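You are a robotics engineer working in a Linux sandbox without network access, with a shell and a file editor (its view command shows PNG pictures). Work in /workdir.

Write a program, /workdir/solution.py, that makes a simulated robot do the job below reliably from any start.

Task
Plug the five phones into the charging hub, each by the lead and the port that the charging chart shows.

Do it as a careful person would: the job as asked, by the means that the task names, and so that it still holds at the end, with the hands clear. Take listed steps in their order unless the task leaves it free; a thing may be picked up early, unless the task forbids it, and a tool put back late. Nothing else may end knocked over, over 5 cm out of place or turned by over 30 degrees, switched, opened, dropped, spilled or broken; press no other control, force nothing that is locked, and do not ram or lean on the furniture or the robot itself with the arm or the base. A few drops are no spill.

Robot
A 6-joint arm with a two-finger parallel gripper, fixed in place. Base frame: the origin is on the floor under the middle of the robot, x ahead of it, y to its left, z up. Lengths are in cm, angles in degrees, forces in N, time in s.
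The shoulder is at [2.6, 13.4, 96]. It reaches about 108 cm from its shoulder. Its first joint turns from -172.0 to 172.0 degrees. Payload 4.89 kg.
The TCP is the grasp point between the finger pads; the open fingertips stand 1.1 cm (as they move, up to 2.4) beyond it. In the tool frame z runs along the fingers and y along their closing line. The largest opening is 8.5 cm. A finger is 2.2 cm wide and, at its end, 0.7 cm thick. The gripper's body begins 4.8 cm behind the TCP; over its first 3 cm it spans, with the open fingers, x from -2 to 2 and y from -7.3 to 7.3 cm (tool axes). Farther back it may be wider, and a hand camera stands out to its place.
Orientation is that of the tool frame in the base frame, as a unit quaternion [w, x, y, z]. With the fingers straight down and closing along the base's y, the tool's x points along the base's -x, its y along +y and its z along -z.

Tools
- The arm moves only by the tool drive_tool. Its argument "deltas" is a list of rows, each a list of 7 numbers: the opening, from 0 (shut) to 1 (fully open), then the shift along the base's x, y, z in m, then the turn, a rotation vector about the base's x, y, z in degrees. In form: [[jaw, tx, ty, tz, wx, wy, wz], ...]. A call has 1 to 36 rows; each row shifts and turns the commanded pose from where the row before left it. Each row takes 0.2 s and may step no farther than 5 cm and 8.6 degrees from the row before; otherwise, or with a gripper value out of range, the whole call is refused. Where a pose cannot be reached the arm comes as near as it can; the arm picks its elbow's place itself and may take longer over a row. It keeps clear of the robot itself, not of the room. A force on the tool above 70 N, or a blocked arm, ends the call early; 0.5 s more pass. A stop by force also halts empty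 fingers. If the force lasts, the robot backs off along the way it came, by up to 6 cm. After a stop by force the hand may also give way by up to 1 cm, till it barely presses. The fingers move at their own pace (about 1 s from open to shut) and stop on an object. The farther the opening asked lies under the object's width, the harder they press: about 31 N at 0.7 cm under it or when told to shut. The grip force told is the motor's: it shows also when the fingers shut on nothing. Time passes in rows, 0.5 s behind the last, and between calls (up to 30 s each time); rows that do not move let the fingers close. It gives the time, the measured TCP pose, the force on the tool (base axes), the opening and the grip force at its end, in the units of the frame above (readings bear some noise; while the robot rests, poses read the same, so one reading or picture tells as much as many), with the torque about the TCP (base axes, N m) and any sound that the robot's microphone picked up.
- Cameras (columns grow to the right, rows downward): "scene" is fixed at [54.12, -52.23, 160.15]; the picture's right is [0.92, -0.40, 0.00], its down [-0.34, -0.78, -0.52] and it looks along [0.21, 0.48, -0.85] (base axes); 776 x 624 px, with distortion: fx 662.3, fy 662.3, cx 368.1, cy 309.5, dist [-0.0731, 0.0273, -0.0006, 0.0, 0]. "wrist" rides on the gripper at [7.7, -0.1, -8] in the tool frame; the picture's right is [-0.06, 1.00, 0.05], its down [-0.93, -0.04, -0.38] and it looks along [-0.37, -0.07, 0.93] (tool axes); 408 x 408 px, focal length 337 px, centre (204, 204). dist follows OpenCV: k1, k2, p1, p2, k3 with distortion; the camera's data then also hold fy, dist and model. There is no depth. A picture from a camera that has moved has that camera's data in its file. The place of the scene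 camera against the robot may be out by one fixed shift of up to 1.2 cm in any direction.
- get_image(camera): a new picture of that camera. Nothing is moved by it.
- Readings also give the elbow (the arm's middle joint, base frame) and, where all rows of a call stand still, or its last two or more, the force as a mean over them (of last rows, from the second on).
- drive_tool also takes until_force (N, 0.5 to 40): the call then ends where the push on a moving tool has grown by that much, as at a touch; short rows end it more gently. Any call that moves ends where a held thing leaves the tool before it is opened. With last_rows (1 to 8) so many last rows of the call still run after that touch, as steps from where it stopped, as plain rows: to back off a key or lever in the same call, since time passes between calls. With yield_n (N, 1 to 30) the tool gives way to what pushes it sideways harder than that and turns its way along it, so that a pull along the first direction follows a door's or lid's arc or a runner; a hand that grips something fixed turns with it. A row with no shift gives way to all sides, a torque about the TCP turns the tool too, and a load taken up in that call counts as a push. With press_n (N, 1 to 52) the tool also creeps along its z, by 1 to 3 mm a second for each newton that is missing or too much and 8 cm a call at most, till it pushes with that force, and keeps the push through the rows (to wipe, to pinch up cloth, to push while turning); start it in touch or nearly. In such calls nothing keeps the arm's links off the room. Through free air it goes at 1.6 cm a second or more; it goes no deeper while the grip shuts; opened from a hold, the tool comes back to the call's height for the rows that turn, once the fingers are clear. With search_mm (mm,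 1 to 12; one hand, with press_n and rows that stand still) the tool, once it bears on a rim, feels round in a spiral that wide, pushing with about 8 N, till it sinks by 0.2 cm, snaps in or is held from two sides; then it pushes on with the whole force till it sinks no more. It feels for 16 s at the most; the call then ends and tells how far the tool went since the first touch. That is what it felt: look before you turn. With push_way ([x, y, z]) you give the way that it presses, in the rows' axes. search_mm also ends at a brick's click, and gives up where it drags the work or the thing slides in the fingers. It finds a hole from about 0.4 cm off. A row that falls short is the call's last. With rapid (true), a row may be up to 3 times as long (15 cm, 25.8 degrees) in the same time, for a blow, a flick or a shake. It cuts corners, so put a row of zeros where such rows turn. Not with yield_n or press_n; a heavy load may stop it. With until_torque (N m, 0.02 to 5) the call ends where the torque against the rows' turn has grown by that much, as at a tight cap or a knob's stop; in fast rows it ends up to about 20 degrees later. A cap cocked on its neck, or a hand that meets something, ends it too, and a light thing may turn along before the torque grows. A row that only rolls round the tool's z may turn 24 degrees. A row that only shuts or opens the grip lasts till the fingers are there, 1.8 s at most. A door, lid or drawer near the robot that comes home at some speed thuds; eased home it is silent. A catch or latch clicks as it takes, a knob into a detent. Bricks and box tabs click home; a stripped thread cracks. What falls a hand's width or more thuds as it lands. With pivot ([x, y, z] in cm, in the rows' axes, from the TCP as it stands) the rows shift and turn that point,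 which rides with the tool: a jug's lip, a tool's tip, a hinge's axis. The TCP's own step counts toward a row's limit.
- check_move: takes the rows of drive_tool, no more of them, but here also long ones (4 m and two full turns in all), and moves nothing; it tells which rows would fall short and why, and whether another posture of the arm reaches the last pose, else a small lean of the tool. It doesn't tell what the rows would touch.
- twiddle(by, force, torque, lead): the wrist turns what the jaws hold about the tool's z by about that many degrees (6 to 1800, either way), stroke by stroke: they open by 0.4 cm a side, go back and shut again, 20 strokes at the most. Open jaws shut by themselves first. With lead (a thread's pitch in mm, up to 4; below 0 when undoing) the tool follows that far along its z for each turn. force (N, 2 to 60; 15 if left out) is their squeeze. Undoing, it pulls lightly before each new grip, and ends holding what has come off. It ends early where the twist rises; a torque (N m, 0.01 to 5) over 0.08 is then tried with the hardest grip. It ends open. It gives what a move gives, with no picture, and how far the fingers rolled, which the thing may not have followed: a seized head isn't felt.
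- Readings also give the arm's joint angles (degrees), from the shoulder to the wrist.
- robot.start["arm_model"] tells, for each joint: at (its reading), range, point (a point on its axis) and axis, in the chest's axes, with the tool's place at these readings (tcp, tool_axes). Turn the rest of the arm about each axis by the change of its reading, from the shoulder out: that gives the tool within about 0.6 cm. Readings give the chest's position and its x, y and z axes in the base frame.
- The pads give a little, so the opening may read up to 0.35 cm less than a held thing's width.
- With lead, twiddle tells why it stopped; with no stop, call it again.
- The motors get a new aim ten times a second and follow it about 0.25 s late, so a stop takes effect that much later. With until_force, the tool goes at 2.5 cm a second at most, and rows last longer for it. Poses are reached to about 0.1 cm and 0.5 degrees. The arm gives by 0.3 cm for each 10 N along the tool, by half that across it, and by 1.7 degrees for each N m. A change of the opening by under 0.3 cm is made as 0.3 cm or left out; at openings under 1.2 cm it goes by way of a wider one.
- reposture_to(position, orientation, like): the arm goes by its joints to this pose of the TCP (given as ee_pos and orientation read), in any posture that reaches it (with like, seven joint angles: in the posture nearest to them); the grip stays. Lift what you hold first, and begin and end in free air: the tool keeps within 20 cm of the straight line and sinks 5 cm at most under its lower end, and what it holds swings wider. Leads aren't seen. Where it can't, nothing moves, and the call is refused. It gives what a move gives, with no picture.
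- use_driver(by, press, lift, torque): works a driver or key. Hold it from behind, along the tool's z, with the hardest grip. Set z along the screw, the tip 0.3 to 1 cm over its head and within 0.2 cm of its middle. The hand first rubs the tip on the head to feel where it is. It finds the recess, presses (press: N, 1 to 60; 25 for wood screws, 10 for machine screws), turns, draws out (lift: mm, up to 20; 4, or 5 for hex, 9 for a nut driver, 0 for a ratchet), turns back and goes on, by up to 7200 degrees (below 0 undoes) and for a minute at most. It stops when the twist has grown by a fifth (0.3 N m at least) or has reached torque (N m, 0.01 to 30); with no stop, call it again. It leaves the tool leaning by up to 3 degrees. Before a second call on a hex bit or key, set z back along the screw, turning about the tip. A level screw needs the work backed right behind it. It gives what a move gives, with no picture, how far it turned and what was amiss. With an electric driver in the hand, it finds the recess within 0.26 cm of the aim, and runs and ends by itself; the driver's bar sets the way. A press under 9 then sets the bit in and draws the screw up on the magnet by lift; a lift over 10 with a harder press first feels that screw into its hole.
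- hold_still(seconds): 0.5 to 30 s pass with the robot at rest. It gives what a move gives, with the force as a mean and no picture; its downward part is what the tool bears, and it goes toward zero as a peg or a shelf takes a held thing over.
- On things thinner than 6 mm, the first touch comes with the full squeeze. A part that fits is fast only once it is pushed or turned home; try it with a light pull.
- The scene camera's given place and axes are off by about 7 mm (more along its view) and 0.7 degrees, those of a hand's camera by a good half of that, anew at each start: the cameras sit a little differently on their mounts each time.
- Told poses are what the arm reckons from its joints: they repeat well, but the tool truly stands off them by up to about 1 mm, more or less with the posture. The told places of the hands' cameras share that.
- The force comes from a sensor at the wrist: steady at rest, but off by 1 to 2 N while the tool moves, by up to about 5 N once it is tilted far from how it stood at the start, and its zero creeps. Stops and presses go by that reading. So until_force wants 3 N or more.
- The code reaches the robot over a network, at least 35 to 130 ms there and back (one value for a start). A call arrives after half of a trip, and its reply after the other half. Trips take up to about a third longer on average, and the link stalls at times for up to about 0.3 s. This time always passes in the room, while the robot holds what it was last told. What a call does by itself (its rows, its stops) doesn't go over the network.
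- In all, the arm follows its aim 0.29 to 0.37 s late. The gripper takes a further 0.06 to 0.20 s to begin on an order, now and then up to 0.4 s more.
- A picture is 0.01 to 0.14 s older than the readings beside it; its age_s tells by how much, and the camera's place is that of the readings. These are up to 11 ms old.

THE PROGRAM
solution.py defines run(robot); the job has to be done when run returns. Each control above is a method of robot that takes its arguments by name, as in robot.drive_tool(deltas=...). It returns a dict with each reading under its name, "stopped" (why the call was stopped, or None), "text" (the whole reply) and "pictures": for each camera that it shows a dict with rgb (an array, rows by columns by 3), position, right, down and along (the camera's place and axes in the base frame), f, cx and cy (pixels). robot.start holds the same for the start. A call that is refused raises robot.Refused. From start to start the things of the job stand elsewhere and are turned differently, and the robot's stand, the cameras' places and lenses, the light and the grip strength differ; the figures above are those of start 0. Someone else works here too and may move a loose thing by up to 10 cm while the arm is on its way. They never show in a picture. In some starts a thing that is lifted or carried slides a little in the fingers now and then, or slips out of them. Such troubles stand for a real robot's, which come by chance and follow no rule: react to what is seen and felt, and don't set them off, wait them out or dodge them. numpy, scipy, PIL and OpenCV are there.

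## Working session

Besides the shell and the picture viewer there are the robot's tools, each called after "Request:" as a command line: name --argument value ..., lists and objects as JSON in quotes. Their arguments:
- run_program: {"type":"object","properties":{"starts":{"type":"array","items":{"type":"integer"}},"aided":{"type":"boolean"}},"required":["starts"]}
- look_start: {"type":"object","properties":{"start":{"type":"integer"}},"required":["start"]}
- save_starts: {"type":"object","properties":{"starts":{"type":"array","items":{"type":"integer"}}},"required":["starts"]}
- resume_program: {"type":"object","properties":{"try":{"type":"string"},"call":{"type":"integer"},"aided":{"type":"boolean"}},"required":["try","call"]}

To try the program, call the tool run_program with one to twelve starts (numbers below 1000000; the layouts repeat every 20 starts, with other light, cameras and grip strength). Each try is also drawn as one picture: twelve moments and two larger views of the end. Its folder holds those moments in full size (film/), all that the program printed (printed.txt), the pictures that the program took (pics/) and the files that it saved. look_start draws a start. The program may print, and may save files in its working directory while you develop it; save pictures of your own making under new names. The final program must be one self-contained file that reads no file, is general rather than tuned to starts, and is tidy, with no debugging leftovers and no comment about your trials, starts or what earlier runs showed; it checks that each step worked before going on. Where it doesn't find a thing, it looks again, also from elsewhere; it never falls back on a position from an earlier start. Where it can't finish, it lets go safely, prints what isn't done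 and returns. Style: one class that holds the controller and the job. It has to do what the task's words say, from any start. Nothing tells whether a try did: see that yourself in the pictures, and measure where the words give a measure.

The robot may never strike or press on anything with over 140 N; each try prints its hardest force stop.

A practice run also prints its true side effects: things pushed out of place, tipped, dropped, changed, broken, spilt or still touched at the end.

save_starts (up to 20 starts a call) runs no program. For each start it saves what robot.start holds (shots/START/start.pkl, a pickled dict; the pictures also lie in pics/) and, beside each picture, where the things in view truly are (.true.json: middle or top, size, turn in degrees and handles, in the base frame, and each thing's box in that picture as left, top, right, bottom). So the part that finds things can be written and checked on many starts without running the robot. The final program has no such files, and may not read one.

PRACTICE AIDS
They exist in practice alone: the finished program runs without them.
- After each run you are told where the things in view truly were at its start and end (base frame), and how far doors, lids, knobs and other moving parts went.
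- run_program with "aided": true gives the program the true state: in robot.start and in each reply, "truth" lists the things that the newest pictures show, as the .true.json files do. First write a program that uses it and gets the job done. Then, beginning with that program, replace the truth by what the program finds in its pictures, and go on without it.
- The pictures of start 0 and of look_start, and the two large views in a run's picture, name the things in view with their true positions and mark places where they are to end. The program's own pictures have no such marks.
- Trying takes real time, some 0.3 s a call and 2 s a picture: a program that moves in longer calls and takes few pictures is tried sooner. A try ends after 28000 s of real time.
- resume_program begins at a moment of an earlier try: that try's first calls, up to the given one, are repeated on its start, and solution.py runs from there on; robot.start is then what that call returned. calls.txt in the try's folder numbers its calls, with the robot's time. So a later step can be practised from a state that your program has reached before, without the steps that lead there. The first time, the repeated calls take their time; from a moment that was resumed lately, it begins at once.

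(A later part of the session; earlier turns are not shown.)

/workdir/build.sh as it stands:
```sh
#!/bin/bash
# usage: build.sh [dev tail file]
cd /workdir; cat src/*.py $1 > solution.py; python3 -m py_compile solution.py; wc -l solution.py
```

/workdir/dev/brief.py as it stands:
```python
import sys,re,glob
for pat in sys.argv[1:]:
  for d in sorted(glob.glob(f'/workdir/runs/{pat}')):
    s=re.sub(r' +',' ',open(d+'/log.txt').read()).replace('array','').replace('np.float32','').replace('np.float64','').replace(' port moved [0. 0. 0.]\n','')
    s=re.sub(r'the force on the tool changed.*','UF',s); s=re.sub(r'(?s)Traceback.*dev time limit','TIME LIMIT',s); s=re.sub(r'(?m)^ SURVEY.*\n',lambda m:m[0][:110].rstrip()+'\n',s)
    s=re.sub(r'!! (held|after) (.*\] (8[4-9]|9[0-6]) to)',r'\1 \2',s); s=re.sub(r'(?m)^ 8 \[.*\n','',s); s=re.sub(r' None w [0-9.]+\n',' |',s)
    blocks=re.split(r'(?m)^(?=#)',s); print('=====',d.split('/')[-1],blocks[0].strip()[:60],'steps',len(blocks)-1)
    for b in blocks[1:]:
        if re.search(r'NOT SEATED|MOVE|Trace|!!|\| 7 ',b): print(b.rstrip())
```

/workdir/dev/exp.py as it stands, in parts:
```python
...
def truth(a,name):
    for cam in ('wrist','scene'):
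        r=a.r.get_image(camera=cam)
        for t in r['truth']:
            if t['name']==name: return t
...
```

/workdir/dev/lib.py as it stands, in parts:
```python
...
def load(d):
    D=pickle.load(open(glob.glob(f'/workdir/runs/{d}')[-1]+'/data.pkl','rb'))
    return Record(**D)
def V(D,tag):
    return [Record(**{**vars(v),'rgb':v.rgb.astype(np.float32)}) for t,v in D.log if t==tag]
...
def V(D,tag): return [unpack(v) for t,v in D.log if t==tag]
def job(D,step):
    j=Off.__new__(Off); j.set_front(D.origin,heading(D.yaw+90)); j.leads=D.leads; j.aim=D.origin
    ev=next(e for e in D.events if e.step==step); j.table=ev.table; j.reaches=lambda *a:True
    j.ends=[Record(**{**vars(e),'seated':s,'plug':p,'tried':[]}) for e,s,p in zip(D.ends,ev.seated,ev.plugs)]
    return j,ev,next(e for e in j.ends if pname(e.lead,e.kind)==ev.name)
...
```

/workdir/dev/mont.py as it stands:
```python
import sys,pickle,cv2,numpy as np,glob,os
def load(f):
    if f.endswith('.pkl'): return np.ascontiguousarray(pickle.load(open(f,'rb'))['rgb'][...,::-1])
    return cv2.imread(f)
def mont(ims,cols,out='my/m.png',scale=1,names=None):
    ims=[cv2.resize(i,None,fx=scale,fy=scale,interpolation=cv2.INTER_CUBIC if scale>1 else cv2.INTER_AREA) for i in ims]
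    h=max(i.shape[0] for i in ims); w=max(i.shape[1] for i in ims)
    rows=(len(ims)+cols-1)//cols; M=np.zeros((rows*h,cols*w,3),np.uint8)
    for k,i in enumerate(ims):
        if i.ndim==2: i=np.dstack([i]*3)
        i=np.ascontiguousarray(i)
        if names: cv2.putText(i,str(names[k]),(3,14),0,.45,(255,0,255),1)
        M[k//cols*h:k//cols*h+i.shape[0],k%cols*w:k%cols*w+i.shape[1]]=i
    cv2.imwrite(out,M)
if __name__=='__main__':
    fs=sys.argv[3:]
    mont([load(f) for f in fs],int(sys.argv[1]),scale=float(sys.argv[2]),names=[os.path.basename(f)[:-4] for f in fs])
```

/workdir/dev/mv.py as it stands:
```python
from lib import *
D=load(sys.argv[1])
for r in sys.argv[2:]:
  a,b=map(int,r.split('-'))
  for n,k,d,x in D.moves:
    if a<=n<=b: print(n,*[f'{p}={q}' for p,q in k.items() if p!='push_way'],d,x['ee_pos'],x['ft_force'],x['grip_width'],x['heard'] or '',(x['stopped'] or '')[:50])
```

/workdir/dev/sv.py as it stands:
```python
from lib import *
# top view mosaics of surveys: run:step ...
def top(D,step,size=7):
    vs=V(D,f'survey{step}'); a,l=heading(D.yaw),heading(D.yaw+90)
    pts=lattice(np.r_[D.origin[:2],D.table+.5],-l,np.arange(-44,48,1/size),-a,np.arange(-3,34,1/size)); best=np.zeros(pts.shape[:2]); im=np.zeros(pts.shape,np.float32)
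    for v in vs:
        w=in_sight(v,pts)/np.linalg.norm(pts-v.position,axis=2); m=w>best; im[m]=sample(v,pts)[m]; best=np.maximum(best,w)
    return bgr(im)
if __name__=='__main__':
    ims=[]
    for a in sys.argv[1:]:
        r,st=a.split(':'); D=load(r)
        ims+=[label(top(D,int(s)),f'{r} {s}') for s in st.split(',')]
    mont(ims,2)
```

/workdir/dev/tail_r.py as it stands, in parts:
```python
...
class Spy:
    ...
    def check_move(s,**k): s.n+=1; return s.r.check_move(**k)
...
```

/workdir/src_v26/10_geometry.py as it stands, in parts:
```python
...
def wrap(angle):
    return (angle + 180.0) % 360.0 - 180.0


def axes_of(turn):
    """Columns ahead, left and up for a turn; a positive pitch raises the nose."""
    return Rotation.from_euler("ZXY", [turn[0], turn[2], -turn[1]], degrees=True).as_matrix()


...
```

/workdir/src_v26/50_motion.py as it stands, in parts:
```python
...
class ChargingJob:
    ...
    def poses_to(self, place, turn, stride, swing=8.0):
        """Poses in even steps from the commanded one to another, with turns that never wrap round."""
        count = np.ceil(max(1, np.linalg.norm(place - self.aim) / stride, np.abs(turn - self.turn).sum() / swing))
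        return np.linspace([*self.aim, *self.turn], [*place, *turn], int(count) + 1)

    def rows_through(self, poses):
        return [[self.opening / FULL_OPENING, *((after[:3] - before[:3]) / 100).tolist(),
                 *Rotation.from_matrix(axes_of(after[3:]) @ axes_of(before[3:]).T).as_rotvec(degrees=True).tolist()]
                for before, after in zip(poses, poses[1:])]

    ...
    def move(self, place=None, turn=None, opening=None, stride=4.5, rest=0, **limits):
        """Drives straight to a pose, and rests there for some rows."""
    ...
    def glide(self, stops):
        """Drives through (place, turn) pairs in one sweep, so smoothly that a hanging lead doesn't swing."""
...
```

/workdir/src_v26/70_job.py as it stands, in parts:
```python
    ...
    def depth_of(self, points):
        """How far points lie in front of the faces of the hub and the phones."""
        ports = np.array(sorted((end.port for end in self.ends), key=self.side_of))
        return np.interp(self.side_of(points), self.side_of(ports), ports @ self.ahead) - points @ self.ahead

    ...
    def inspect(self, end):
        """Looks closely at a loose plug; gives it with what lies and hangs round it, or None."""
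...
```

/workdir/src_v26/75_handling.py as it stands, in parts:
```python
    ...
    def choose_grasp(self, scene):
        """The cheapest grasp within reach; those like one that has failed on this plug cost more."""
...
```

```bash
cd /workdir && cat > dev/t11.py <<'E'
import lib
from lib import *
import os
FL=[float(x) for x in sys.argv[1].split(',')]
def one(run):
    if '115' in run: return []
    D=load(run); out=[]
    for i,ev in enumerate(D.events):
        j,ev,end=job(D,ev.step); end.failed_grasps=[]
        if 'grey' not in ev.name and (j.depth_of(end.plug.centre)>8 or i%2): continue
        for e,m in zip(j.ends,[j.ends[k^1] for k in range(10)]): e.mate=m; e.failed_grasps=[]
        vs=V(D,f'close{ev.step}'); t=next((v.truth[ev.name] for v in vs if ev.name in v.truth),None); row=[]
        if not t: continue
        for fl in FL:
            lib.FLOOR=fl; j.q=list(vs); s=j.inspect(end); g=s and j.choose_grasp(s)
            row.append(s and (s.end is end,*((s.plug.centre-t['centre'])@axes_of((s.plug.turn[0],0,0))),wrap(2*(s.plug.turn[0]-t['yaw']-90))/2,s.plug.support,g.cost if g else 99))
        out.append((run,ev.step,ev.name,row))
    return out
if __name__=='__main__':
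    from multiprocessing import Pool
    runs=[os.path.basename(d) for p in(sys.argv[2:] or('015','023','026')) for d in sorted(glob.glob(f'/workdir/runs/{p}_*'))]
    R=sum(Pool(2).map(one,runs,1),[]); pickle.dump(R,open('/tmp/t11.pkl','wb'))
    for k,fl in enumerate(FL):
        g=np.array([x[3][k] for x in R if 'grey' in x[2] and x[3][k]],float); print(fl,len(g),'rms',np.sqrt((g[:,1:5]**2).mean(0)),'max',abs(g[:,1:5]).max(0),'sup',np.percentile(g[:,5],[0,5,50]))
    for x in R:
        if any(r is None for r in x[3]) or np.ptp([r[6] for r in x[3]])>.5 or not all(r[0] for r in x[3]): print(*x[:3],[r and (r[0],round(r[6],1)) for r in x[3]])
    print(len(R))
E
time python3 dev/t11.py 99,6 | sed 's/np.float64//g'
```

```text
99.0 79 rms [0.19 0.05 0.1  0.87] max [1.02 0.13 0.21 3.77] sup [0.59 0.75 0.93]
6.0 79 rms [0.19 0.05 0.1  0.89] max [1.02 0.13 0.21 3.98] sup [0.58 0.75 0.93]
023_start3003 61 small grey plug [(True, (7.4)), (True, (9.2))]
026_start4003 122 small grey plug [(True, (2.5)), (True, (3.2))]
026_start4003 161 small grey plug [None, None]
125
real	2m27.257s
user	4m41.860s
sys	0m4.719s
```

```bash
cd /workdir && python3 - <<'E'
import pickle,numpy as np
R=pickle.load(open('/tmp/t11.pkl','rb'))
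for x in R:
    r=x[3][1]
    if r and abs(r[1])>.25: print(*x[:3],np.round(r,2))
E
python3 dev/brief.py 026_start5012 026_start4002 026_start4004 026_start4007 026_start4008 | grep -v "^ after\|^ held\|^ laid" | cut -c1-190
```

```text
015_start21 81 small grey plug [ 1.    0.27 -0.03  0.02 -0.45  0.89  0.  ]
015_start26 71 wide grey plug [ 1.    1.02  0.01 -0.15 -1.12  0.59  0.  ]
023_start105 101 wide grey plug [ 1.    0.99 -0.01 -0.16  3.1   0.63  0.  ]
===== 026_start5012 t 65.0 origin [85.38 12.84 77.11] yaw 6.86 sides [7, -15, 4, steps 11
#3 t=244 call=215 green PARK
 31 small green plug side 10.4 depth 5.8 yaw 68 
 fit z 0.34 [63. -2. -4.] sup 0.93 sw -0.06 (([ 0.05, 0.09, -0.03]), 179, 90) | shift -0.55 skew 0 pitch 15 open 1.70 cost 1.6 
 take small green plug True w 1.19 F 44.0 tips 0.30 dtable 0.02
 draw 68 [0.6 0.5 0.2 0.7 0.1 0.1 0.1 0.5 0.6 0.3 0.5 0.4] False
 MOVE False 263 [73.76, 42.91, 76.16] [-0.2, 0.5, 0.9] None row 9: UF
 NOT SEATED
#10 t=842 call=670 green 
 101 wide green plug side 0.5 depth 25.3 yaw -98 
 fit z 0.53 [-97. -4. -2.] sup 0.93 sw -0.04 (([0.02, 0.01, 0.15]), -179, 90) | shift -0.20 skew 0 pitch 0 open 2.50 cost 0.0 
 take wide green plug True w 1.68 F 44.1 tips 0.12 dtable -0.02
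 draw 68 [0.5 0.3 0.7 0.3 0.5 0.2 0.6 0.1 0.3 0.2 0.5 0.9] False
 7 [-0.91 0.05 0.07] [-0.6, 1.0, 1.7] | 7 [-0.82 -0.01 0.23] [1.0, 1.9, 1.3] | 22 [-0.03 -0.01 0.24] [-0.7, 1.0, 3.5] snap w 1.68
#11 t=951 call=748 green 
 111 small green plug side 22.9 depth 18.7 yaw 68 
 fit z 0.61 [ 72. -13. -6.] sup 0.92 sw -0.05 (([ 0.11, 0.08, -0.09]), -178, 77) | shift -0.36 skew 0 pitch 0 open 2.05 cost 0.0 
 take small green plug True w 1.19 F 43.3 tips 0.12 dtable 0.02
 !!SEAT roll 0 tilt -13 raised 0.20 [ 6.79 13.69 -0.29]
 7 [-0.39 0.03 0.02] [0.4, 0.2, 0.2] | 13 [0.11 0.01 0.01] [-0.1, 0.8, 0.4] snap w 1.19
 CHECK h0 -0.01/-0.02 p0 -0.15/0.06 h1 0.01/-0.00 p1 -0.10/0.05 h2 0.03/0.01 p2 -0.16/0.07 h3 -0.00/0.04 p3 -0.08/0.04 h4 -0.01/0.05 p4 -0.17/0.07
===== 026_start4002 t 65.3 origin [ 83.34 -11.16 77.35] yaw 0.68 sides [7, -14,  steps 11
#1 t=76 call=89 black PARK
 11 wide black plug side -5.4 depth 16.1 yaw 8 
 fit z 0.44 [ 8. -2. 1.] sup 0.83 sw -0.03 (([ 0.03, 0.01, -0.01]), 0, 89) | shift -0.20 skew 0 pitch 0 open 2.50 cost 1.5 SHALLOW
 take wide black plug True w 1.67 F 27.1 tips 0.46 dtable 0.00
 draw 68 [0.2 0.2 0.1 0.1 0.1 0.2 0.1 0.2 0.1 0.2 0.1 0.1] False
 MOVE False 135 [75.02, 20.71, 76.01] [-0.1, 0.1, 0.2] None row 10: UF
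 NOT SEATED
#11 t=952 call=775 black 
 111 wide black plug side -20.9 depth 27.6 yaw -105 
 fit z 0.52 [-104. -7. 3.] sup 0.80 sw -0.04 (([ 0.03, 0. , -0.04]), 0, 85) | shift -0.23 skew 0 pitch 0 open 2.50 cost 0.0 
 take wide black plug True w 1.67 F 26.6 tips 0.12 dtable -0.03
 !!SEAT roll 0 tilt -2 raised 0.00 [0.68 2.54 0.09]
 7 [-0.65 -0.02 -0.01] [0.1, -0.4, -1.2] | 22 [ 0.01 -0.03 -0.02] [-0.6, -0.8, -1.1] snap w 1.67
 CHECK h0 0.06/0.08 p0 0.03/0.11 h1 0.00/0.03 p1 0.07/0.17 h2 -0.07/-0.03 p2 0.00/0.15 h3 -0.03/0.01 p3 0.08/0.18 h4 -0.03/-0.05 p4 -0.00/0.15
===== 026_start4004 t 70.4 origin [89.63 11.84 77.46] yaw 6.41 sides [7, -14, 4, steps 11
#3 t=251 call=225 black PARK
 31 small black plug side -25.6 depth 12.3 yaw 8 
 fit z 0.35 [ 4. -1. 1.] sup 0.91 sw -0.02 (([ 0.08, 0.11, -0. ]), 0, 90) | shift -0.20 skew 0 pitch 0 open 2.05 cost 0.0 
 take small black plug True w 1.28 F 38.9 tips 0.09 dtable 0.04
 draw 68 [0.3 0.3 0.2 0.1 0.3 0.4 0.2 0.1 0.3 0.2 0.2 0.4] False
 NOT SEATED
===== 026_start4007 t 72.0 origin [79.55 -2.07 77.01] yaw -6.33 sides [7, -14, 3 steps 11
#1 t=83 call=88 black PARK
 11 small black plug side -12.3 depth 13.9 yaw 60 
 fit z 0.20 [57. 2. -3.] sup 0.69 sw 0.00 (([ 0.04, 0.13, -0.29]), 1, 90) | shift -0.20 skew 0 pitch 0 open 2.05 cost 0.2 
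 take small black plug True w 1.22 F 35.0 tips 0.12 dtable 0.06
 draw 68 [0.4 0. 0.1 0.6 0.2 0.2 0.3 0.4 0.4 0.2 0.3 0.5] False
 NOT SEATED
#6 t=516 call=413 orange 
 61 wide orange plug side 23.3 depth 14.6 yaw -45 
 fit z 0.40 [-43. 2. 5.] sup 0.75 sw -0.02 (([-0.07, -0.1 , -0.03]), 1, 90) | shift -0.20 skew 0 pitch 0 open 2.50 cost 3.0 SWEEP
 62 small orange plug side 27.2 depth 9.0 yaw 0 
 fit z 0.42 [-1. -8. 2.] sup 0.89 sw 0.00 (([ 0.03, -0.08, -0.11]), -1, 85) | shift -0.25 skew 0 pitch 0 open 2.05 cost 0.0 
 take small orange plug True w 1.22 F 34.5 tips 0.11 dtable -0.02
 !!SEAT roll 0 tilt -4 raised 0.00 [-6.31 4.53 0.23]
 draw 68 [0.2 0.2 0.2 0.5 0.3 0.2 0.3 0.5 0.1 0.6 0.3 0.5] False
 7 [-0.41 0.03 0.05] [-0.4, 0.0, -0.8] | 13 [0.02 0. 0.07] [-1.0, 0.1, -0.7] snap w 1.22
 moved wide green plug 10.1 90
 moved small black plug 7.1 81
#7 t=625 call=500 orange 
 71 wide orange plug side 7.2 depth 17.5 yaw 38 
 fit z 0.40 [38. -3. -2.] sup 0.90 sw -0.01 (([-0.05, 0.01, -0.05]), -1, 90) | shift -0.20 skew 0 pitch 0 open 2.50 cost 0.0 
 take wide orange plug True w 1.69 F 34.5 tips 0.10 dtable 0.00
 7 [-0.93 0.01 0.05] [-1.1, 0.6, 0.7] | 7 [-0.57 -0. 0.07] [-1.2, 0.0, -0.7] | 22 [0.01 0.04 0.06] [-1.9, 0.1, -0.3] snap w 1.69
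#8 t=687 call=556 green 
 81 small green plug side 3.1 depth 15.1 yaw -105 
 fit z 0.37 [-102. -7. 1.] sup 0.70 sw -0.04 (([-0.13, -0.15, -0.08]), -178, 90) | shift -0.23 skew 0 pitch 0 open 2.05 cost 1.8 SWEEP
 82 wide green plug side 10.8 depth 2.1 yaw -30 
 fit z 0.50 [-32. 0. -0.] sup 0.85 sw -0.02 (([-0.02, -0.07, 0.05]), -180, 90) | shift -1.25 skew 0 pitch 15 open 2.15 cost 2.9 
 take small green plug True w 1.22 F 35.0 tips 0.37 dtable 0.00
 !!SEAT roll 0 tilt -2 raised -0.00 [-6.33 1.86 -0.03]
 MOVE False 601 [65.11, 3.71, 75.63] [-0.3, 0.2, 0.2] None row 5: UF
 !!BACK 1.0
 draw 68 [0.3 0.2 0.6 0.2 0.1 0.2 0.4 0.4 0.6 0.5 0.4 0.5] False
 7 [-0.44 0.01 -0.01] [-0.1, -0.3, -1.4] | 13 [ 0.32 0.02 -0.01] [-2.3, -0.5, -0.2] snap w 1.22
===== 026_start4008 t 75.7 origin [74.44 -5.72 77.64] yaw -1.71 sides [7, -14, 3 steps 11
#1 t=88 call=94 red PARK
 11 small red plug side -4.9 depth 9.4 yaw 8 
 fit z 0.43 [ 7. -3. 0.] sup 0.87 sw 0.00 (([0.13, 0.06, 0.06]), -1, 90) | shift -0.20 skew 0 pitch 0 open 2.05 cost 0.0 
 take small red plug True w 1.28 F 40.4 tips 0.11 dtable 0.00
 draw 68 [0.1 0.5 0.4 0. 0.2 0.1 0.3 0.2 0.2 0.2 0.2 0.3] False
 NOT SEATED
#8 t=714 call=545 red 
 81 wide red plug side -6.8 depth 28.5 yaw -68 
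 fit z 0.42 [-69. -0. 5.] sup 0.90 sw -0.01 (([ 0.01, 0.03, -0.03]), 0, 90) | shift -0.20 skew 0 pitch 0 open 2.50 cost 0.0 
 take wide red plug True w 1.67 F 40.7 tips 0.08 dtable 0.00
 MOVE False 573 [50.31, -11.8, 88.25] [-1.9, 2.5, 0.7] None 
 draw 68 [0.2 0.4 0.1 0.1 0.2 0.5 0.4 0.4 0.4 0.2 0.2] False
 7 [-0.61 0. -0.02] [-0.6, -0.2, 0.7] | 22 [ 0.01 -0.02 -0.01] [-1.0, -0.4, 0.2] snap w 1.67
#9 t=822 call=616 red 
 91 small red plug side -18.9 depth 25.0 yaw -105 
 fit z 0.53 [-106. -7. 1.] sup 0.91 sw 0.01 (([-0.02, -0.11, -0.02]), 1, 85) | shift -0.23 skew 0 pitch 0 open 2.05 cost 0.0 
 take small red plug True w 1.28 F 40.4 tips 0.09 dtable 0.02
 !!SEAT roll 0 tilt -3 raised 0.04 [-1.7 3. 0.18]
 7 [-0.34 -0. 0.05] [1.1, -0.8, 0.9] | 13 [ 0.06 -0.02 0.01] [-1.0, -0.8, -0.1] snap w 1.28
```

```bash
cd /workdir && python3 dev/brief.py 026_start4014 026_start4018 026_start215 026_start4000 026_start4019 | grep -v "^ after\|^ held\|^ laid" | python3 -c "
import sys,re
for b in re.split(r'(?m)^(?=#|=====)',sys.stdin.read()):
    if b.startswith('=') or re.search(r'NOT SEATED|MOVE|!!(?!SEAT)|roll -?[1-9]',b): print('\n'.join(l[:190] for l in b.splitlines()))
"
```

```text
===== 026_start4014 t 64.6 origin [ 77.85 -11.99 76.77] yaw -2.67 sides [7, -14, steps 13
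#1 t=76 call=88 orange PARK
 11 wide orange plug side 22.1 depth 16.4 yaw 38 
 fit z 0.40 [40. -4. -4.] sup 0.89 sw -0.04 (([-0.01, 0.04, -0.03]), 0, 90) | shift -0.20 skew 0 pitch 0 open 2.50 cost 0.0 
 take wide orange plug True w 1.72 F 42.7 tips 0.11 dtable 0.01
 draw 68 [0.4 0. 0.5 0.6 0.8 0.7 0.4 0.3 0.5 0.7 0.1 0.1] False
 NOT SEATED
#2 t=178 call=154 green 
 21 small green plug side 12.0 depth 8.1 yaw 38 
 fit z 0.40 [39. -4. -4.] sup 0.88 sw -0.00 (([ 0.11, 0.16, -0.02]), 0, 90) | shift -0.90 skew 0 pitch 0 open 2.05 cost 0.8 
 22 wide green plug side 11.6 depth 2.8 yaw -38 
 fit z 0.49 [-36. -1. 1.] sup 0.87 sw -0.02 (([ 0.09, -0.01, 0.07]), 0, 90) | shift -0.20 skew 0 pitch 15 open 2.50 cost 0.8 
 take wide green plug True w 1.68 F 42.7 tips 0.30 dtable 0.01
 draw 68 [0.6 0.1 0.3 0.7 0.3 0.5 0.6 0.5 0.6 0.3 0.5 0.8] False
 7 [-0.71 0.04 -0. ] [-1.1, 1.3, -0.5] | 22 [-0.69 0.04 0.04] [-0.9, 0.6, -0.4] | 7 [-0.65 0.03 0.09] [-0.2, 1.4, -0.1] | 22 [-0.63 0.03 0.13] [-1.4, 0.9, -0.6] | 40 [0.51 0.01 0.09] [-2.3, 
 MOVE False 238 [64.17, -7.76, 75.79] [0.1, 0.9, 0.4] None row 10: UF
 NOT SEATED
#4 t=432 call=340 green 
 41 wide green plug side -1.6 depth 17.0 yaw -112 
 fit z 0.88 [-115. -1. 12.] sup 0.72 sw -0.08 (([ 0.06, -0.05, 0. ]), -179, 90) | shift -0.20 skew 0 pitch 0 open 2.50 cost 0.0 
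 take wide green plug True w 0.88 F 42.9 tips 0.13 dtable -0.06
 MOVE False 369 [59.62, -14.02, 75.39] [1.2, 0.8, -0.2] None row 10: UF
 !!TOPPLE 90
 NOT SEATED
===== 026_start4018 t 71.7 origin [87.36 -5.67 76.9 ] yaw 0.05 sides [7, -14, 3, steps 12
#1 t=84 call=89 orange PARK
 11 small orange plug side 10.3 depth 17.3 yaw -8 
 fit z 0.42 [-5. -4. -3.] sup 0.92 sw -0.04 (([ 0.05, -0.03, 0.03]), 0, 90) | shift -0.20 skew 0 pitch 0 open 2.05 cost 0.0 
 take small orange plug True w 1.23 F 34.8 tips 0.07 dtable 0.02
 draw 68 [0.4 0.4 0.4 0.2 0.3 0.2 0.1 0.4 0.4 0.4 0.2 0.7] False
 NOT SEATED
#2 t=184 call=155 green 
 21 wide green plug side 12.3 depth 8.0 yaw -8 
 fit z 0.45 [-5. -5. -1.] sup 0.90 sw -0.05 (([-0.01, -0.03, -0.03]), 1, 90) | shift 2.52 skew 20 pitch 0 open 2.93 cost 4.9 LOOSE
 22 small green plug side 10.3 depth 8.7 yaw -15 
 fit z 0.40 [-15. -3. -0.] sup 0.89 sw -0.07 (([0.1 , 0.02, 0.02]), 0, 90) | shift -3.29 skew 1 pitch 0 open 1.25 cost 8.4 LOOSE
 take wide green plug True w 1.2 F 34.9 tips 0.07 dtable 0.00
 draw 68 [0.2 0.2 0.1 0.4 0.1 0.2 0.5 0.1 0.3 0.4 0.5 0.1] False
 NOT SEATED
#4 t=406 call=312 green 
 41 wide green plug side -2.9 depth 16.5 yaw -68 
 fit z 0.48 [-69. -1. 2.] sup 0.94 sw -0.05 (([-0.07, 0.06, -0.09]), -180, 93) | shift -0.20 skew 0 pitch 0 open 2.50 cost 0.0 
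 take wide green plug True w 1.71 F 34.7 tips 0.10 dtable -0.04
 !! held 90.0 [ 0.16 0.01 -1.84] 98 to home [-1.79 -0.02 0.2 ]
 7 [-0.77 0.04 0. ] [-0.4, 0.0, -1.0] | 22 [-0.76 0.05 0.02] [-1.2, 0.2, -1.3] | 7 [-0.76 -0. 0.1 ] [-0.2, 0.3, -1.3] | 22 [-0.75 -0.01 0.13] [-1.1, 0.1, -1.7] | 7 [-0.75 0.05 -0.18] [-1.0, 
#12 t=1160 call=900 orange 
 121 small orange plug side -34.2 depth 17.5 yaw -75 
 fit z 0.48 [-80. -0. -1.] sup 0.90 sw -0.04 (([-0.05, -0.06, -0.11]), -1, 82) | shift -0.20 skew 0 pitch 0 open 2.05 cost 0.0 
 take small orange plug True w 1.23 F 34.1 tips 0.13 dtable -0.02
 !! held -90.0 [ 0.01 -0.06 -1.82] 82 to home [-1.53 -0.13 0.28]
 7 [-0.42 -0.04 0.06] [-1.0, -0.5, -0.9] | 13 [-0.22 -0.01 0.04] [-2.2, -0.9, 1.4] | 40 [ 0.39 -0.03 -0.11] [-4.6, 0.8, 1.0] snap w 1.23
 CHECK h0 -0.02/-0.02 p0 -0.10/0.01 h1 0.01/-0.01 p1 -0.15/-0.03 h2 0.02/-0.02 p2 -0.15/0.05 h3 -0.05/-0.02 p3 -0.09/-0.03 h4 -0.04/-0.01 p4 -0.11/0.03
===== 026_start215 t 73.7 origin [70.98 9.65 76.73] yaw 5.04 sides [7, -14, 4,  steps 12
#1 t=86 call=88 black PARK
 11 wide black plug side -4.4 depth 15.6 yaw 45 
 fit z 0.12 [48. 1. 6.] sup 0.72 sw 0.06 (([-0.08, 0.09, -0.44]), -1, 87) | shift -0.20 skew 0 pitch 0 open 2.50 cost 0.0 
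 take wide black plug True w 1.68 F 31.7 tips 0.10 dtable -0.01
 draw 68 [0.2 0.2 0.4 0.2 0.2 0.3 0.1 0.3 0.2 0.2 0.3 0.3] False
 NOT SEATED
 SURVEY? 2 wide grey plug (([ 69.34, -23.25, 73.07]), (1.09)) ([68.5, -23.7, 73.1], 87, [72.6, 73.7])
#6 t=540 call=410 black PARK
 61 small black plug side -8.6 depth 24.5 yaw -98 
 fit z 0.32 [-101. 3. 2.] sup 0.79 sw 0.01 (([-0.02, -0.06, -0.16]), 0, 89) | shift -0.20 skew 0 pitch 0 open 2.05 cost 0.0 
 take small black plug True w 1.28 F 31.8 tips 0.12 dtable 0.03
 MOVE False 441 [51.94, -0.35, 87.56] [-1.9, 0.4, -0.5] None 
 draw 68 [0.3 0. 0.1 0.4 0.5 0.1 0.2 0.3 0.2 0.1 0.4] False
 NOT SEATED
 SURVEY? 7 wide grey plug (([ 69.19, -23.25, 73.1 ]), (1.08)) ([68.5, -23.7, 73.1], 87, [72.6, 73.7])
#11 t=1004 call=749 black 
 111 wide black plug side -3.4 depth 25.4 yaw -82 
 fit z 0.60 [-88. -10. -1.] sup 0.81 sw -0.03 (([-0.09, -0.02, -0.04]), 0, 81) | shift -0.31 skew 0 pitch 0 open 2.50 cost 0.0 
 take wide black plug True w 1.68 F 31.3 tips 0.11 dtable -0.03
 !!SEAT roll 0 tilt -9 raised 0.04 [ 4.99 8.82 -0.32]
 MOVE False 778 [50.41, 4.94, 87.19] [-1.6, -0.3, -0.5] None 
 MOVE False 779 [50.41, 4.94, 87.19] [-1.6, -0.3, -0.4] None 
 MOVE False 780 [50.41, 4.94, 87.19] [-1.2, 0.0, -0.5] None 
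 MOVE False 781 [50.73, 4.82, 90.72] [-0.5, 0.4, -0.3] None 
 MOVE False 782 [50.72, 4.81, 90.72] [-0.7, 0.3, -0.6] None 
 MOVE False 783 [50.72, 4.81, 90.72] [-0.7, 0.3, -0.3] None 
 MOVE False 784 [50.72, 4.81, 90.72] [-0.8, 0.8, -0.6] None 
 MOVE False 785 [50.72, 4.81, 90.72] [-0.7, 0.1, -0.3] None 
 MOVE False 786 [50.72, 4.81, 90.72] [-0.8, 0.0, -0.4] None 
 MOVE False 787 [50.72, 4.81, 90.72] [-0.8, 0.4, -0.1] None 
 MOVE False 788 [50.72, 4.81, 90.72] [-1.0, 0.1, -0.5] None 
 MOVE False 789 [50.72, 4.81, 90.72] [-1.1, 0.2, -0.1] None 
 MOVE False 790 [50.72, 4.81, 90.72] [-0.8, 0.2, -0.5] None 
 draw 66 [] False
 7 [-0.47 0.02 -0.01] [1.1, -0.8, -0.2] | 22 [-0.05 0. -0.01] [-1.4, -1.0, 0.5] snap w 1.68
===== 026_start4000 t 65.6 origin [89.74 -4.84 76.79] yaw -0.73 sides [7, -14, 4 steps 11
#3 t=246 call=226 black 
 31 small black plug side -22.6 depth 13.8 yaw 0 
 fit z 0.36 [-3. -2. -2.] sup 0.83 sw -0.01 (([ 0.04, 0.01, -0.03]), 1, 90) | shift 1.60 skew 0 pitch 0 open 2.05 cost 4.1 LOOSE
 32 wide black plug side -11.7 depth 9.7 yaw -30 
 fit z 0.45 [-29. -1. -3.] sup 0.68 sw -0.04 (([0.01, 0. , 0.06]), 0, 90) | shift -0.20 skew 0 pitch 0 open 2.50 cost 1.7 SWEEP
 take small black plug True w 1.28 F 31.4 tips 0.08 dtable 0.01
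 draw 68 [0.1 0.2 0. 0.1 0.4 0.4 0.2 0.4 0.5 0.3 0.5 0.3] False
 NOT SEATED
===== 026_start4019 t 85.6 origin [78.13 12.36 77.52] yaw 4.04 sides [7, -14, 3, steps 10
```

```bash
cd /workdir && sed -n '/^#2 /,/^#3 /p' runs/026_start4014/log.txt | cut -c1-160 | tail -n +7;  sed -n '/^#4 /,/^#5 /p' runs/026_start4018/log.txt | cut -c1-160| tail -n +4; python3 dev/sv.py 026_start215:1,2,6,7 026_start4003:3,4,8,9
```

```text
  draw 68 [0.6 0.1 0.3 0.7 0.3 0.5 0.6 0.5 0.6 0.3 0.5 0.8] False
    held -93.0 [-0.1   0.02 -2.46] 90 to home [-1.95  0.04 -0.17]
      7 [-0.71  0.04 -0.  ] [-1.1, 1.3, -0.5] None w 1.68
      22 [-0.69  0.04  0.04] [-0.9, 0.6, -0.4] None w 1.68
      7 [-0.65  0.03  0.09] [-0.2, 1.4, -0.1] None w 1.68
      22 [-0.63  0.03  0.13] [-1.4, 0.9, -0.6] None w 1.68
      40 [0.51 0.01 0.09] [-2.3, 1.3, 0.5] None w 1.68
  !!  after -93.0 [-1.    0.02 -2.05] 76 to home [-2.65  0.01  0.13]
  MOVE False 238 [64.17, -7.76, 75.79] [0.1, 0.9, 0.4] None row 10: the force on the tool changed by as much as was asked; t
  port moved [0. 0. 0.]
  NOT SEATED
  laid cost 1.6 bend -120 side 31 depth 20 off [3.5 0.6 0.4] yaw -167 90 h 0.8
#3 t=323 call=265 green 
  take wide green plug True w 1.71 F 34.7 tips 0.10 dtable -0.04
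  !!  held 90.0 [ 0.16  0.01 -1.84] 98 to home [-1.79 -0.02  0.2 ]
      7 [-0.77  0.04  0.  ] [-0.4, 0.0, -1.0] None w 1.68
      22 [-0.76  0.05  0.02] [-1.2, 0.2, -1.3] None w 1.68
      7 [-0.76 -0.    0.1 ] [-0.2, 0.3, -1.3] None w 1.68
      22 [-0.75 -0.01  0.13] [-1.1, 0.1, -1.7] None w 1.68
      7 [-0.75  0.05 -0.18] [-1.0, 0.2, -1.4] None w 1.68
      22 [-0.74  0.04 -0.14] [-1.2, -0.1, -2.3] None w 1.68
      7 [-0.8  -0.05  0.25] [-1.0, -0.3, -1.5] None w 1.68
      22 [-0.78 -0.04  0.26] [-0.9, -0.2, -1.9] None w 1.68
      7 [-0.8   0.08  0.05] [-0.7, 0.2, -0.9] None w 1.68
      22 [-0.79  0.08  0.08] [-0.8, 0.0, -1.0] None w 1.68
      7 [-0.76 -0.03  0.04] [-0.8, 0.0, -1.8] None w 1.68
      22 [-0.74 -0.02  0.07] [-1.1, 0.1, -2.0] None w 1.68
      7 [-0.61 -0.03 -0.4 ] [2.6, -1.0, -5.4] None w 1.68
      22 [-0.15  0.02 -0.34] [3.4, 0.7, -3.5] None w 1.68
      40 [ 0.23 -0.01 -0.28] [-2.6, 0.8, -0.5] snap w 1.68
    after 90.0 [ 0.06 -0.02 -1.87] 94 to home [ 0.01 -0.02 -0.1 ]
#5 t=515 call=396 black 
```

View /workdir/my/m.png

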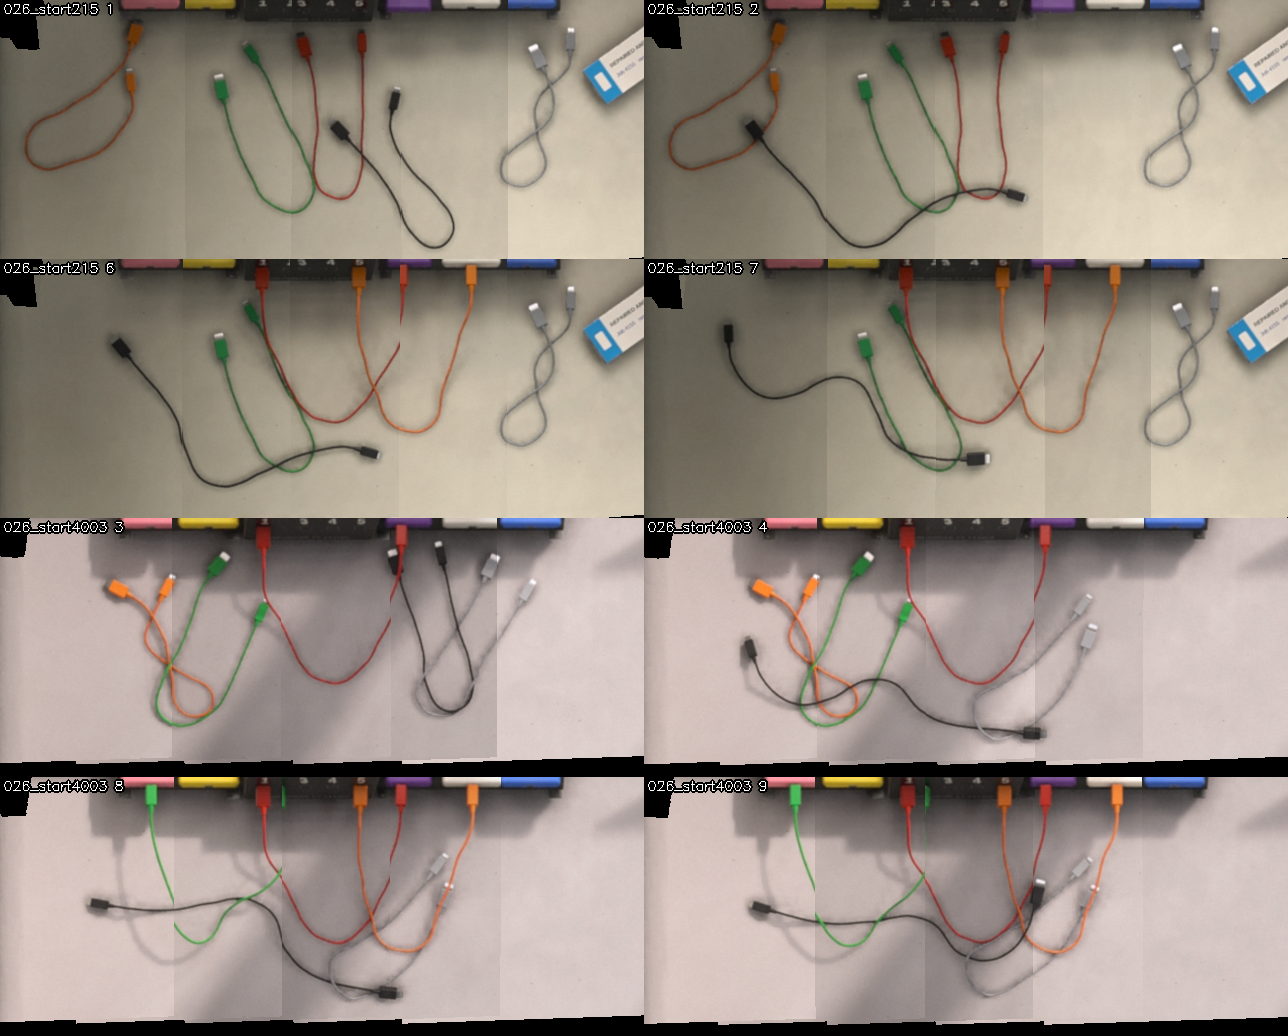

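```bash
cd /workdir && cat > /tmp/t.py <<'E'

def run(robot):
    j=ChargingJob(robot)
    j.move([47,-7.3,95],(-90,0,0),opening=0); j.move([47,-7.3,83])
    for x in (49,51,53,55):
        out=[]
        for p in (68,55,40):
            rows=j.rows_through(j.poses_to(np.array([x,-7.3,87.3]),np.array([4.5,p,0]),100.,45.))
            t=robot.check_move(deltas=rows); out.append('short' in t)
        print(x,out)
    print(robot.check_move(deltas=j.rows_through(j.poses_to(np.array([49,-7.3,87.3]),np.array([4.5,68,0]),100.,45.))))
    for x in (51,53,55):
        print(x,j.glide([(np.array([x,-7.3,87.3]),(4.5,68,0))]),j.position,j.turn.round(),[l for l in j.reading['text'].splitlines() if 'short' in l]); j.move([47,-7.3,83],(-90,0,0))
E
sed -i 's/FLOOR/6/' src/30_plugs.py; ./build.sh /tmp/t.py; python3 dev/mv.py 026_start4003 572-576
```

```text
1429 solution.py
574 [4.98 0.4  5.1 ] [49.31, -7.34, 86.88] [-4.4, -0.3, 0.9] 1.9  
575 [0.54 0.12 0.46] [49.31, -7.33, 86.86] [-4.1, -0.3, 1.0] 1.9  
576 [0.54 0.11 1.98] [49.31, -7.33, 86.86] [-4.2, -0.4, 0.8] 1.9  
```

Request:
run_program --starts '[4003]' --aided true

```text
start 4003: the program ran to its end; ended at 44 s after 21 calls; force stops 0; side effects: none; picture: runs/034_start4003/film.png
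truly, at the start (base frame, cm): red lead middle [47.6, 1.3, 72.5]; wide red plug middle [60.3, 6.0, 72.8], turned -101.0 degrees; small red plug middle [59.7, -0.5, 72.7], turned -80.0 degrees; green lead middle [52.1, 19.8, 72.7]; wide green plug middle [66.7, 18.4, 72.8], turned -124.0 degrees; small green plug middle [60.6, 11.6, 72.7], turned -108.0 degrees; grey lead middle [56.5, -17.6, 72.7]; wide grey plug middle [69.4, -20.4, 72.8], turned -111.0 degrees; small grey plug middle [66.5, -25.9, 72.7], turned -117.0 degrees; black lead middle [57.8, -14.4, 72.7]; wide black plug middle [69.0, -7.0, 72.8], turned -69.0 degrees; small black plug middle [70.7, -13.4, 72.7], turned -72.0 degrees; orange lead middle [52.8, 24.0, 72.6]; wide orange plug middle [62.3, 32.2, 72.8], turned -24.0 degrees; small orange plug middle [63.0, 25.4, 72.7], turned -113.0 degrees; purple phone middle [80.5, -7.6, 76.8], turned -85.0 degrees
truly, at the end (base frame, cm): red lead middle [47.6, 1.3, 72.5]; wide red plug middle [60.3, 6.0, 72.8], turned -101.0 degrees; small red plug middle [59.7, -0.5, 72.7], turned -80.0 degrees; green lead middle [52.1, 19.8, 72.7]; wide green plug middle [66.7, 18.4, 72.8], turned -124.0 degrees; small green plug middle [60.6, 11.6, 72.7], turned -108.0 degrees; grey lead middle [56.5, -17.6, 72.7]; wide grey plug middle [69.4, -20.4, 72.8], turned -111.0 degrees; small grey plug middle [66.5, -25.9, 72.7], turned -117.0 degrees; black lead middle [57.8, -14.4, 72.7]; wide black plug middle [69.0, -7.0, 72.8], turned -69.0 degrees; small black plug middle [70.7, -13.4, 72.7], turned -72.0 degrees; orange lead middle [52.8, 24.0, 72.6]; wide orange plug middle [62.3, 32.2, 72.8], turned -24.0 degrees; small orange plug middle [63.0, 25.4,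 72.7], turned -113.0 degrees; purple phone middle [80.5, -7.6, 76.8], turned -85.0 degrees
 -2.9, 72.5]], 'top_z': 72.8}, {'name': 'wide red plug', 'centre': [60.3, 6.0, 72.8], 'size': [1.7, 0.9, 4.4], 'yaw': -101.0, 'tilt': 90, 'foot_top_z': [72.3, 73.2]}, {'name': 'small red plug', 'centre': [59.7, -0.5, 72.7], 'size': [1.3, 0.8, 4.2], 'yaw': -80.0, 'tilt': 90, 'foot_top_z': [72.3, 73.1]}, {'name': 'green lead', 'centre': [52.1, 19.8, 72.7], 'corners': [[65.1, 19.5, 72.8], [45.4, 25.1, 72.8], [44.1, 19.7, 72.5], [58.8, 12.2, 72.7]], 'top_z': 73.2}, {'name': 'wide green plug', 'centre': [66.7, 18.4, 72.8], 'size': [1.7, 0.9, 4.4], 'yaw': -124.0, 'tilt': 90, 'foot_top_z': [72.3, 73.2]}, {'name': 'small green plug', 'centre': [60.6, 11.6, 72.7], 'size': [1.3, 0.8, 4.2], 'yaw': -108.0, 'tilt': 90, 'foot_top_z': [72.3, 73.1]}, {'name': 'grey lead', 'centre': [56.5, -17.6, 72.7], 'corners': [[67.6, -19.7, 72.8], [50.5, -11.5, 72.8], [48.2, -16.6, 72.5], [64.8, -25.1, 72.7]], 'top_z': 72.9}, {'name': 'wide grey plug', 'centre': [69.4, -20.4, 72.8], 'size': [1.7, 0.9, 4.4], 'yaw': -111.0, 'tilt': 90, 'foot_top_z': [72.3, 73.2]}, {'name': 'small grey plug', 'centre': [66.5, -25.9, 72.7], 'size': [1.3, 0.8, 4.2], 'yaw': -117.0, 'tilt': 90, 'foot_top_z': [72.3, 73.1]}, {'name': 'black lead', 'centre': [57.8, -14.4, 72.7], 'corners': [[68.9, -14.0, 72.7], [67.1, -7.7, 72.8], [49.0, -15.2, 72.9], [50.6, -19.1, 72.7]], 'top_z': 72.9}, {'name': 'wide black plug', 'centre': [69.0, -7.0, 72.8], 'size': [1.7, 0.9, 4.4], 'yaw': -69.0, 'tilt': 90, 'foot_top_z': [72.3, 73.2]}, {'name': 'small black plug', 'centre': [70.7, -13.4, 72.7], 'size': [1.3, 0.8, 4.2], 'yaw': -72.0, 'tilt': 90, 'foot_top_z': [72.3, 73.1]}, {'name': 'orange lead', 'centre': [52.8, 24.0, 72.6], 'corners': [[61.3, 26.1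, 72.7], [61.5, 30.3, 72.9], [45.1, 21.0, 72.5], [46.6, 17.6, 72.5]], 'top_z': 73.0}, {'name': 'wide orange plug', 'centre': [62.3, 32.2, 72.8], 'size': [1.7, 0.9, 4.4], 'yaw': -24.0, 'tilt': 88, 'foot_top_z': [72.3, 73.4]}, {'name': 'small orange plug', 'centre': [63.0, 25.4, 72.7], 'size': [1.3, 0.8, 4.2], 'yaw': -113.0, 'tilt': 90, 'foot_top_z': [72.3, 73.1]}, {'name': 'purple phone', 'centre': [80.5, -7.6, 76.8], 'size': [7.6, 15.7, 1.3], 'yaw': -85.0, 'tilt': 0, 'foot_top_z': [76.1, 77.5]}], 'pictures': {}}
51 False [50.65 -7.37 86.85] [-5. 61.  0.] ["out of reach, approached as far as the arm can: row 30 (row 30: the arm would meet the robot's body; short by 0.2 cm and 3.0 degrees)"]
53 True [53.11 -7.34 87.36] [ 4. 68.  0.] []
55 True [55.18 -7.35 87.51] [ 4. 68.  0.] []
```

```bash
cd /workdir && cut -c1-500 runs/034_start4003/printed.txt
```

```text
49 [False, False, False]
51 [False, False, False]
53 [False, False, False]
55 [False, False, False]
{'stopped': None, 'text': "would fall short: row 4 (row 4: the arm would meet the robot's body; short by 1.2 cm and 30.0 degrees; no clear posture reaches the last pose from here; it does with the tool turned by [-6.0, 0.0, -14.0] degrees about the base axes)", 'would fall short': "row 4 (row 4: the arm would meet the robot's body; short by 1.2 cm and 30.0 degrees; no clear posture reaches the last pose from here; it does with the tool turned by [-6.0, 0.0, -14.0] degrees about the base axes)", 
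51 False [50.65 -7.37 86.85] [-5. 61.  0.] ["out of reach, approached as far as the arm can: row 30 (row 30: the arm would meet the robot's body; short by 0.2 cm and 3.0 degrees)"]
53 True [53.11 -7.34 87.36] [ 4. 68.  0.] []
55 True [55.18 -7.35 87.51] [ 4. 68.  0.] []
```

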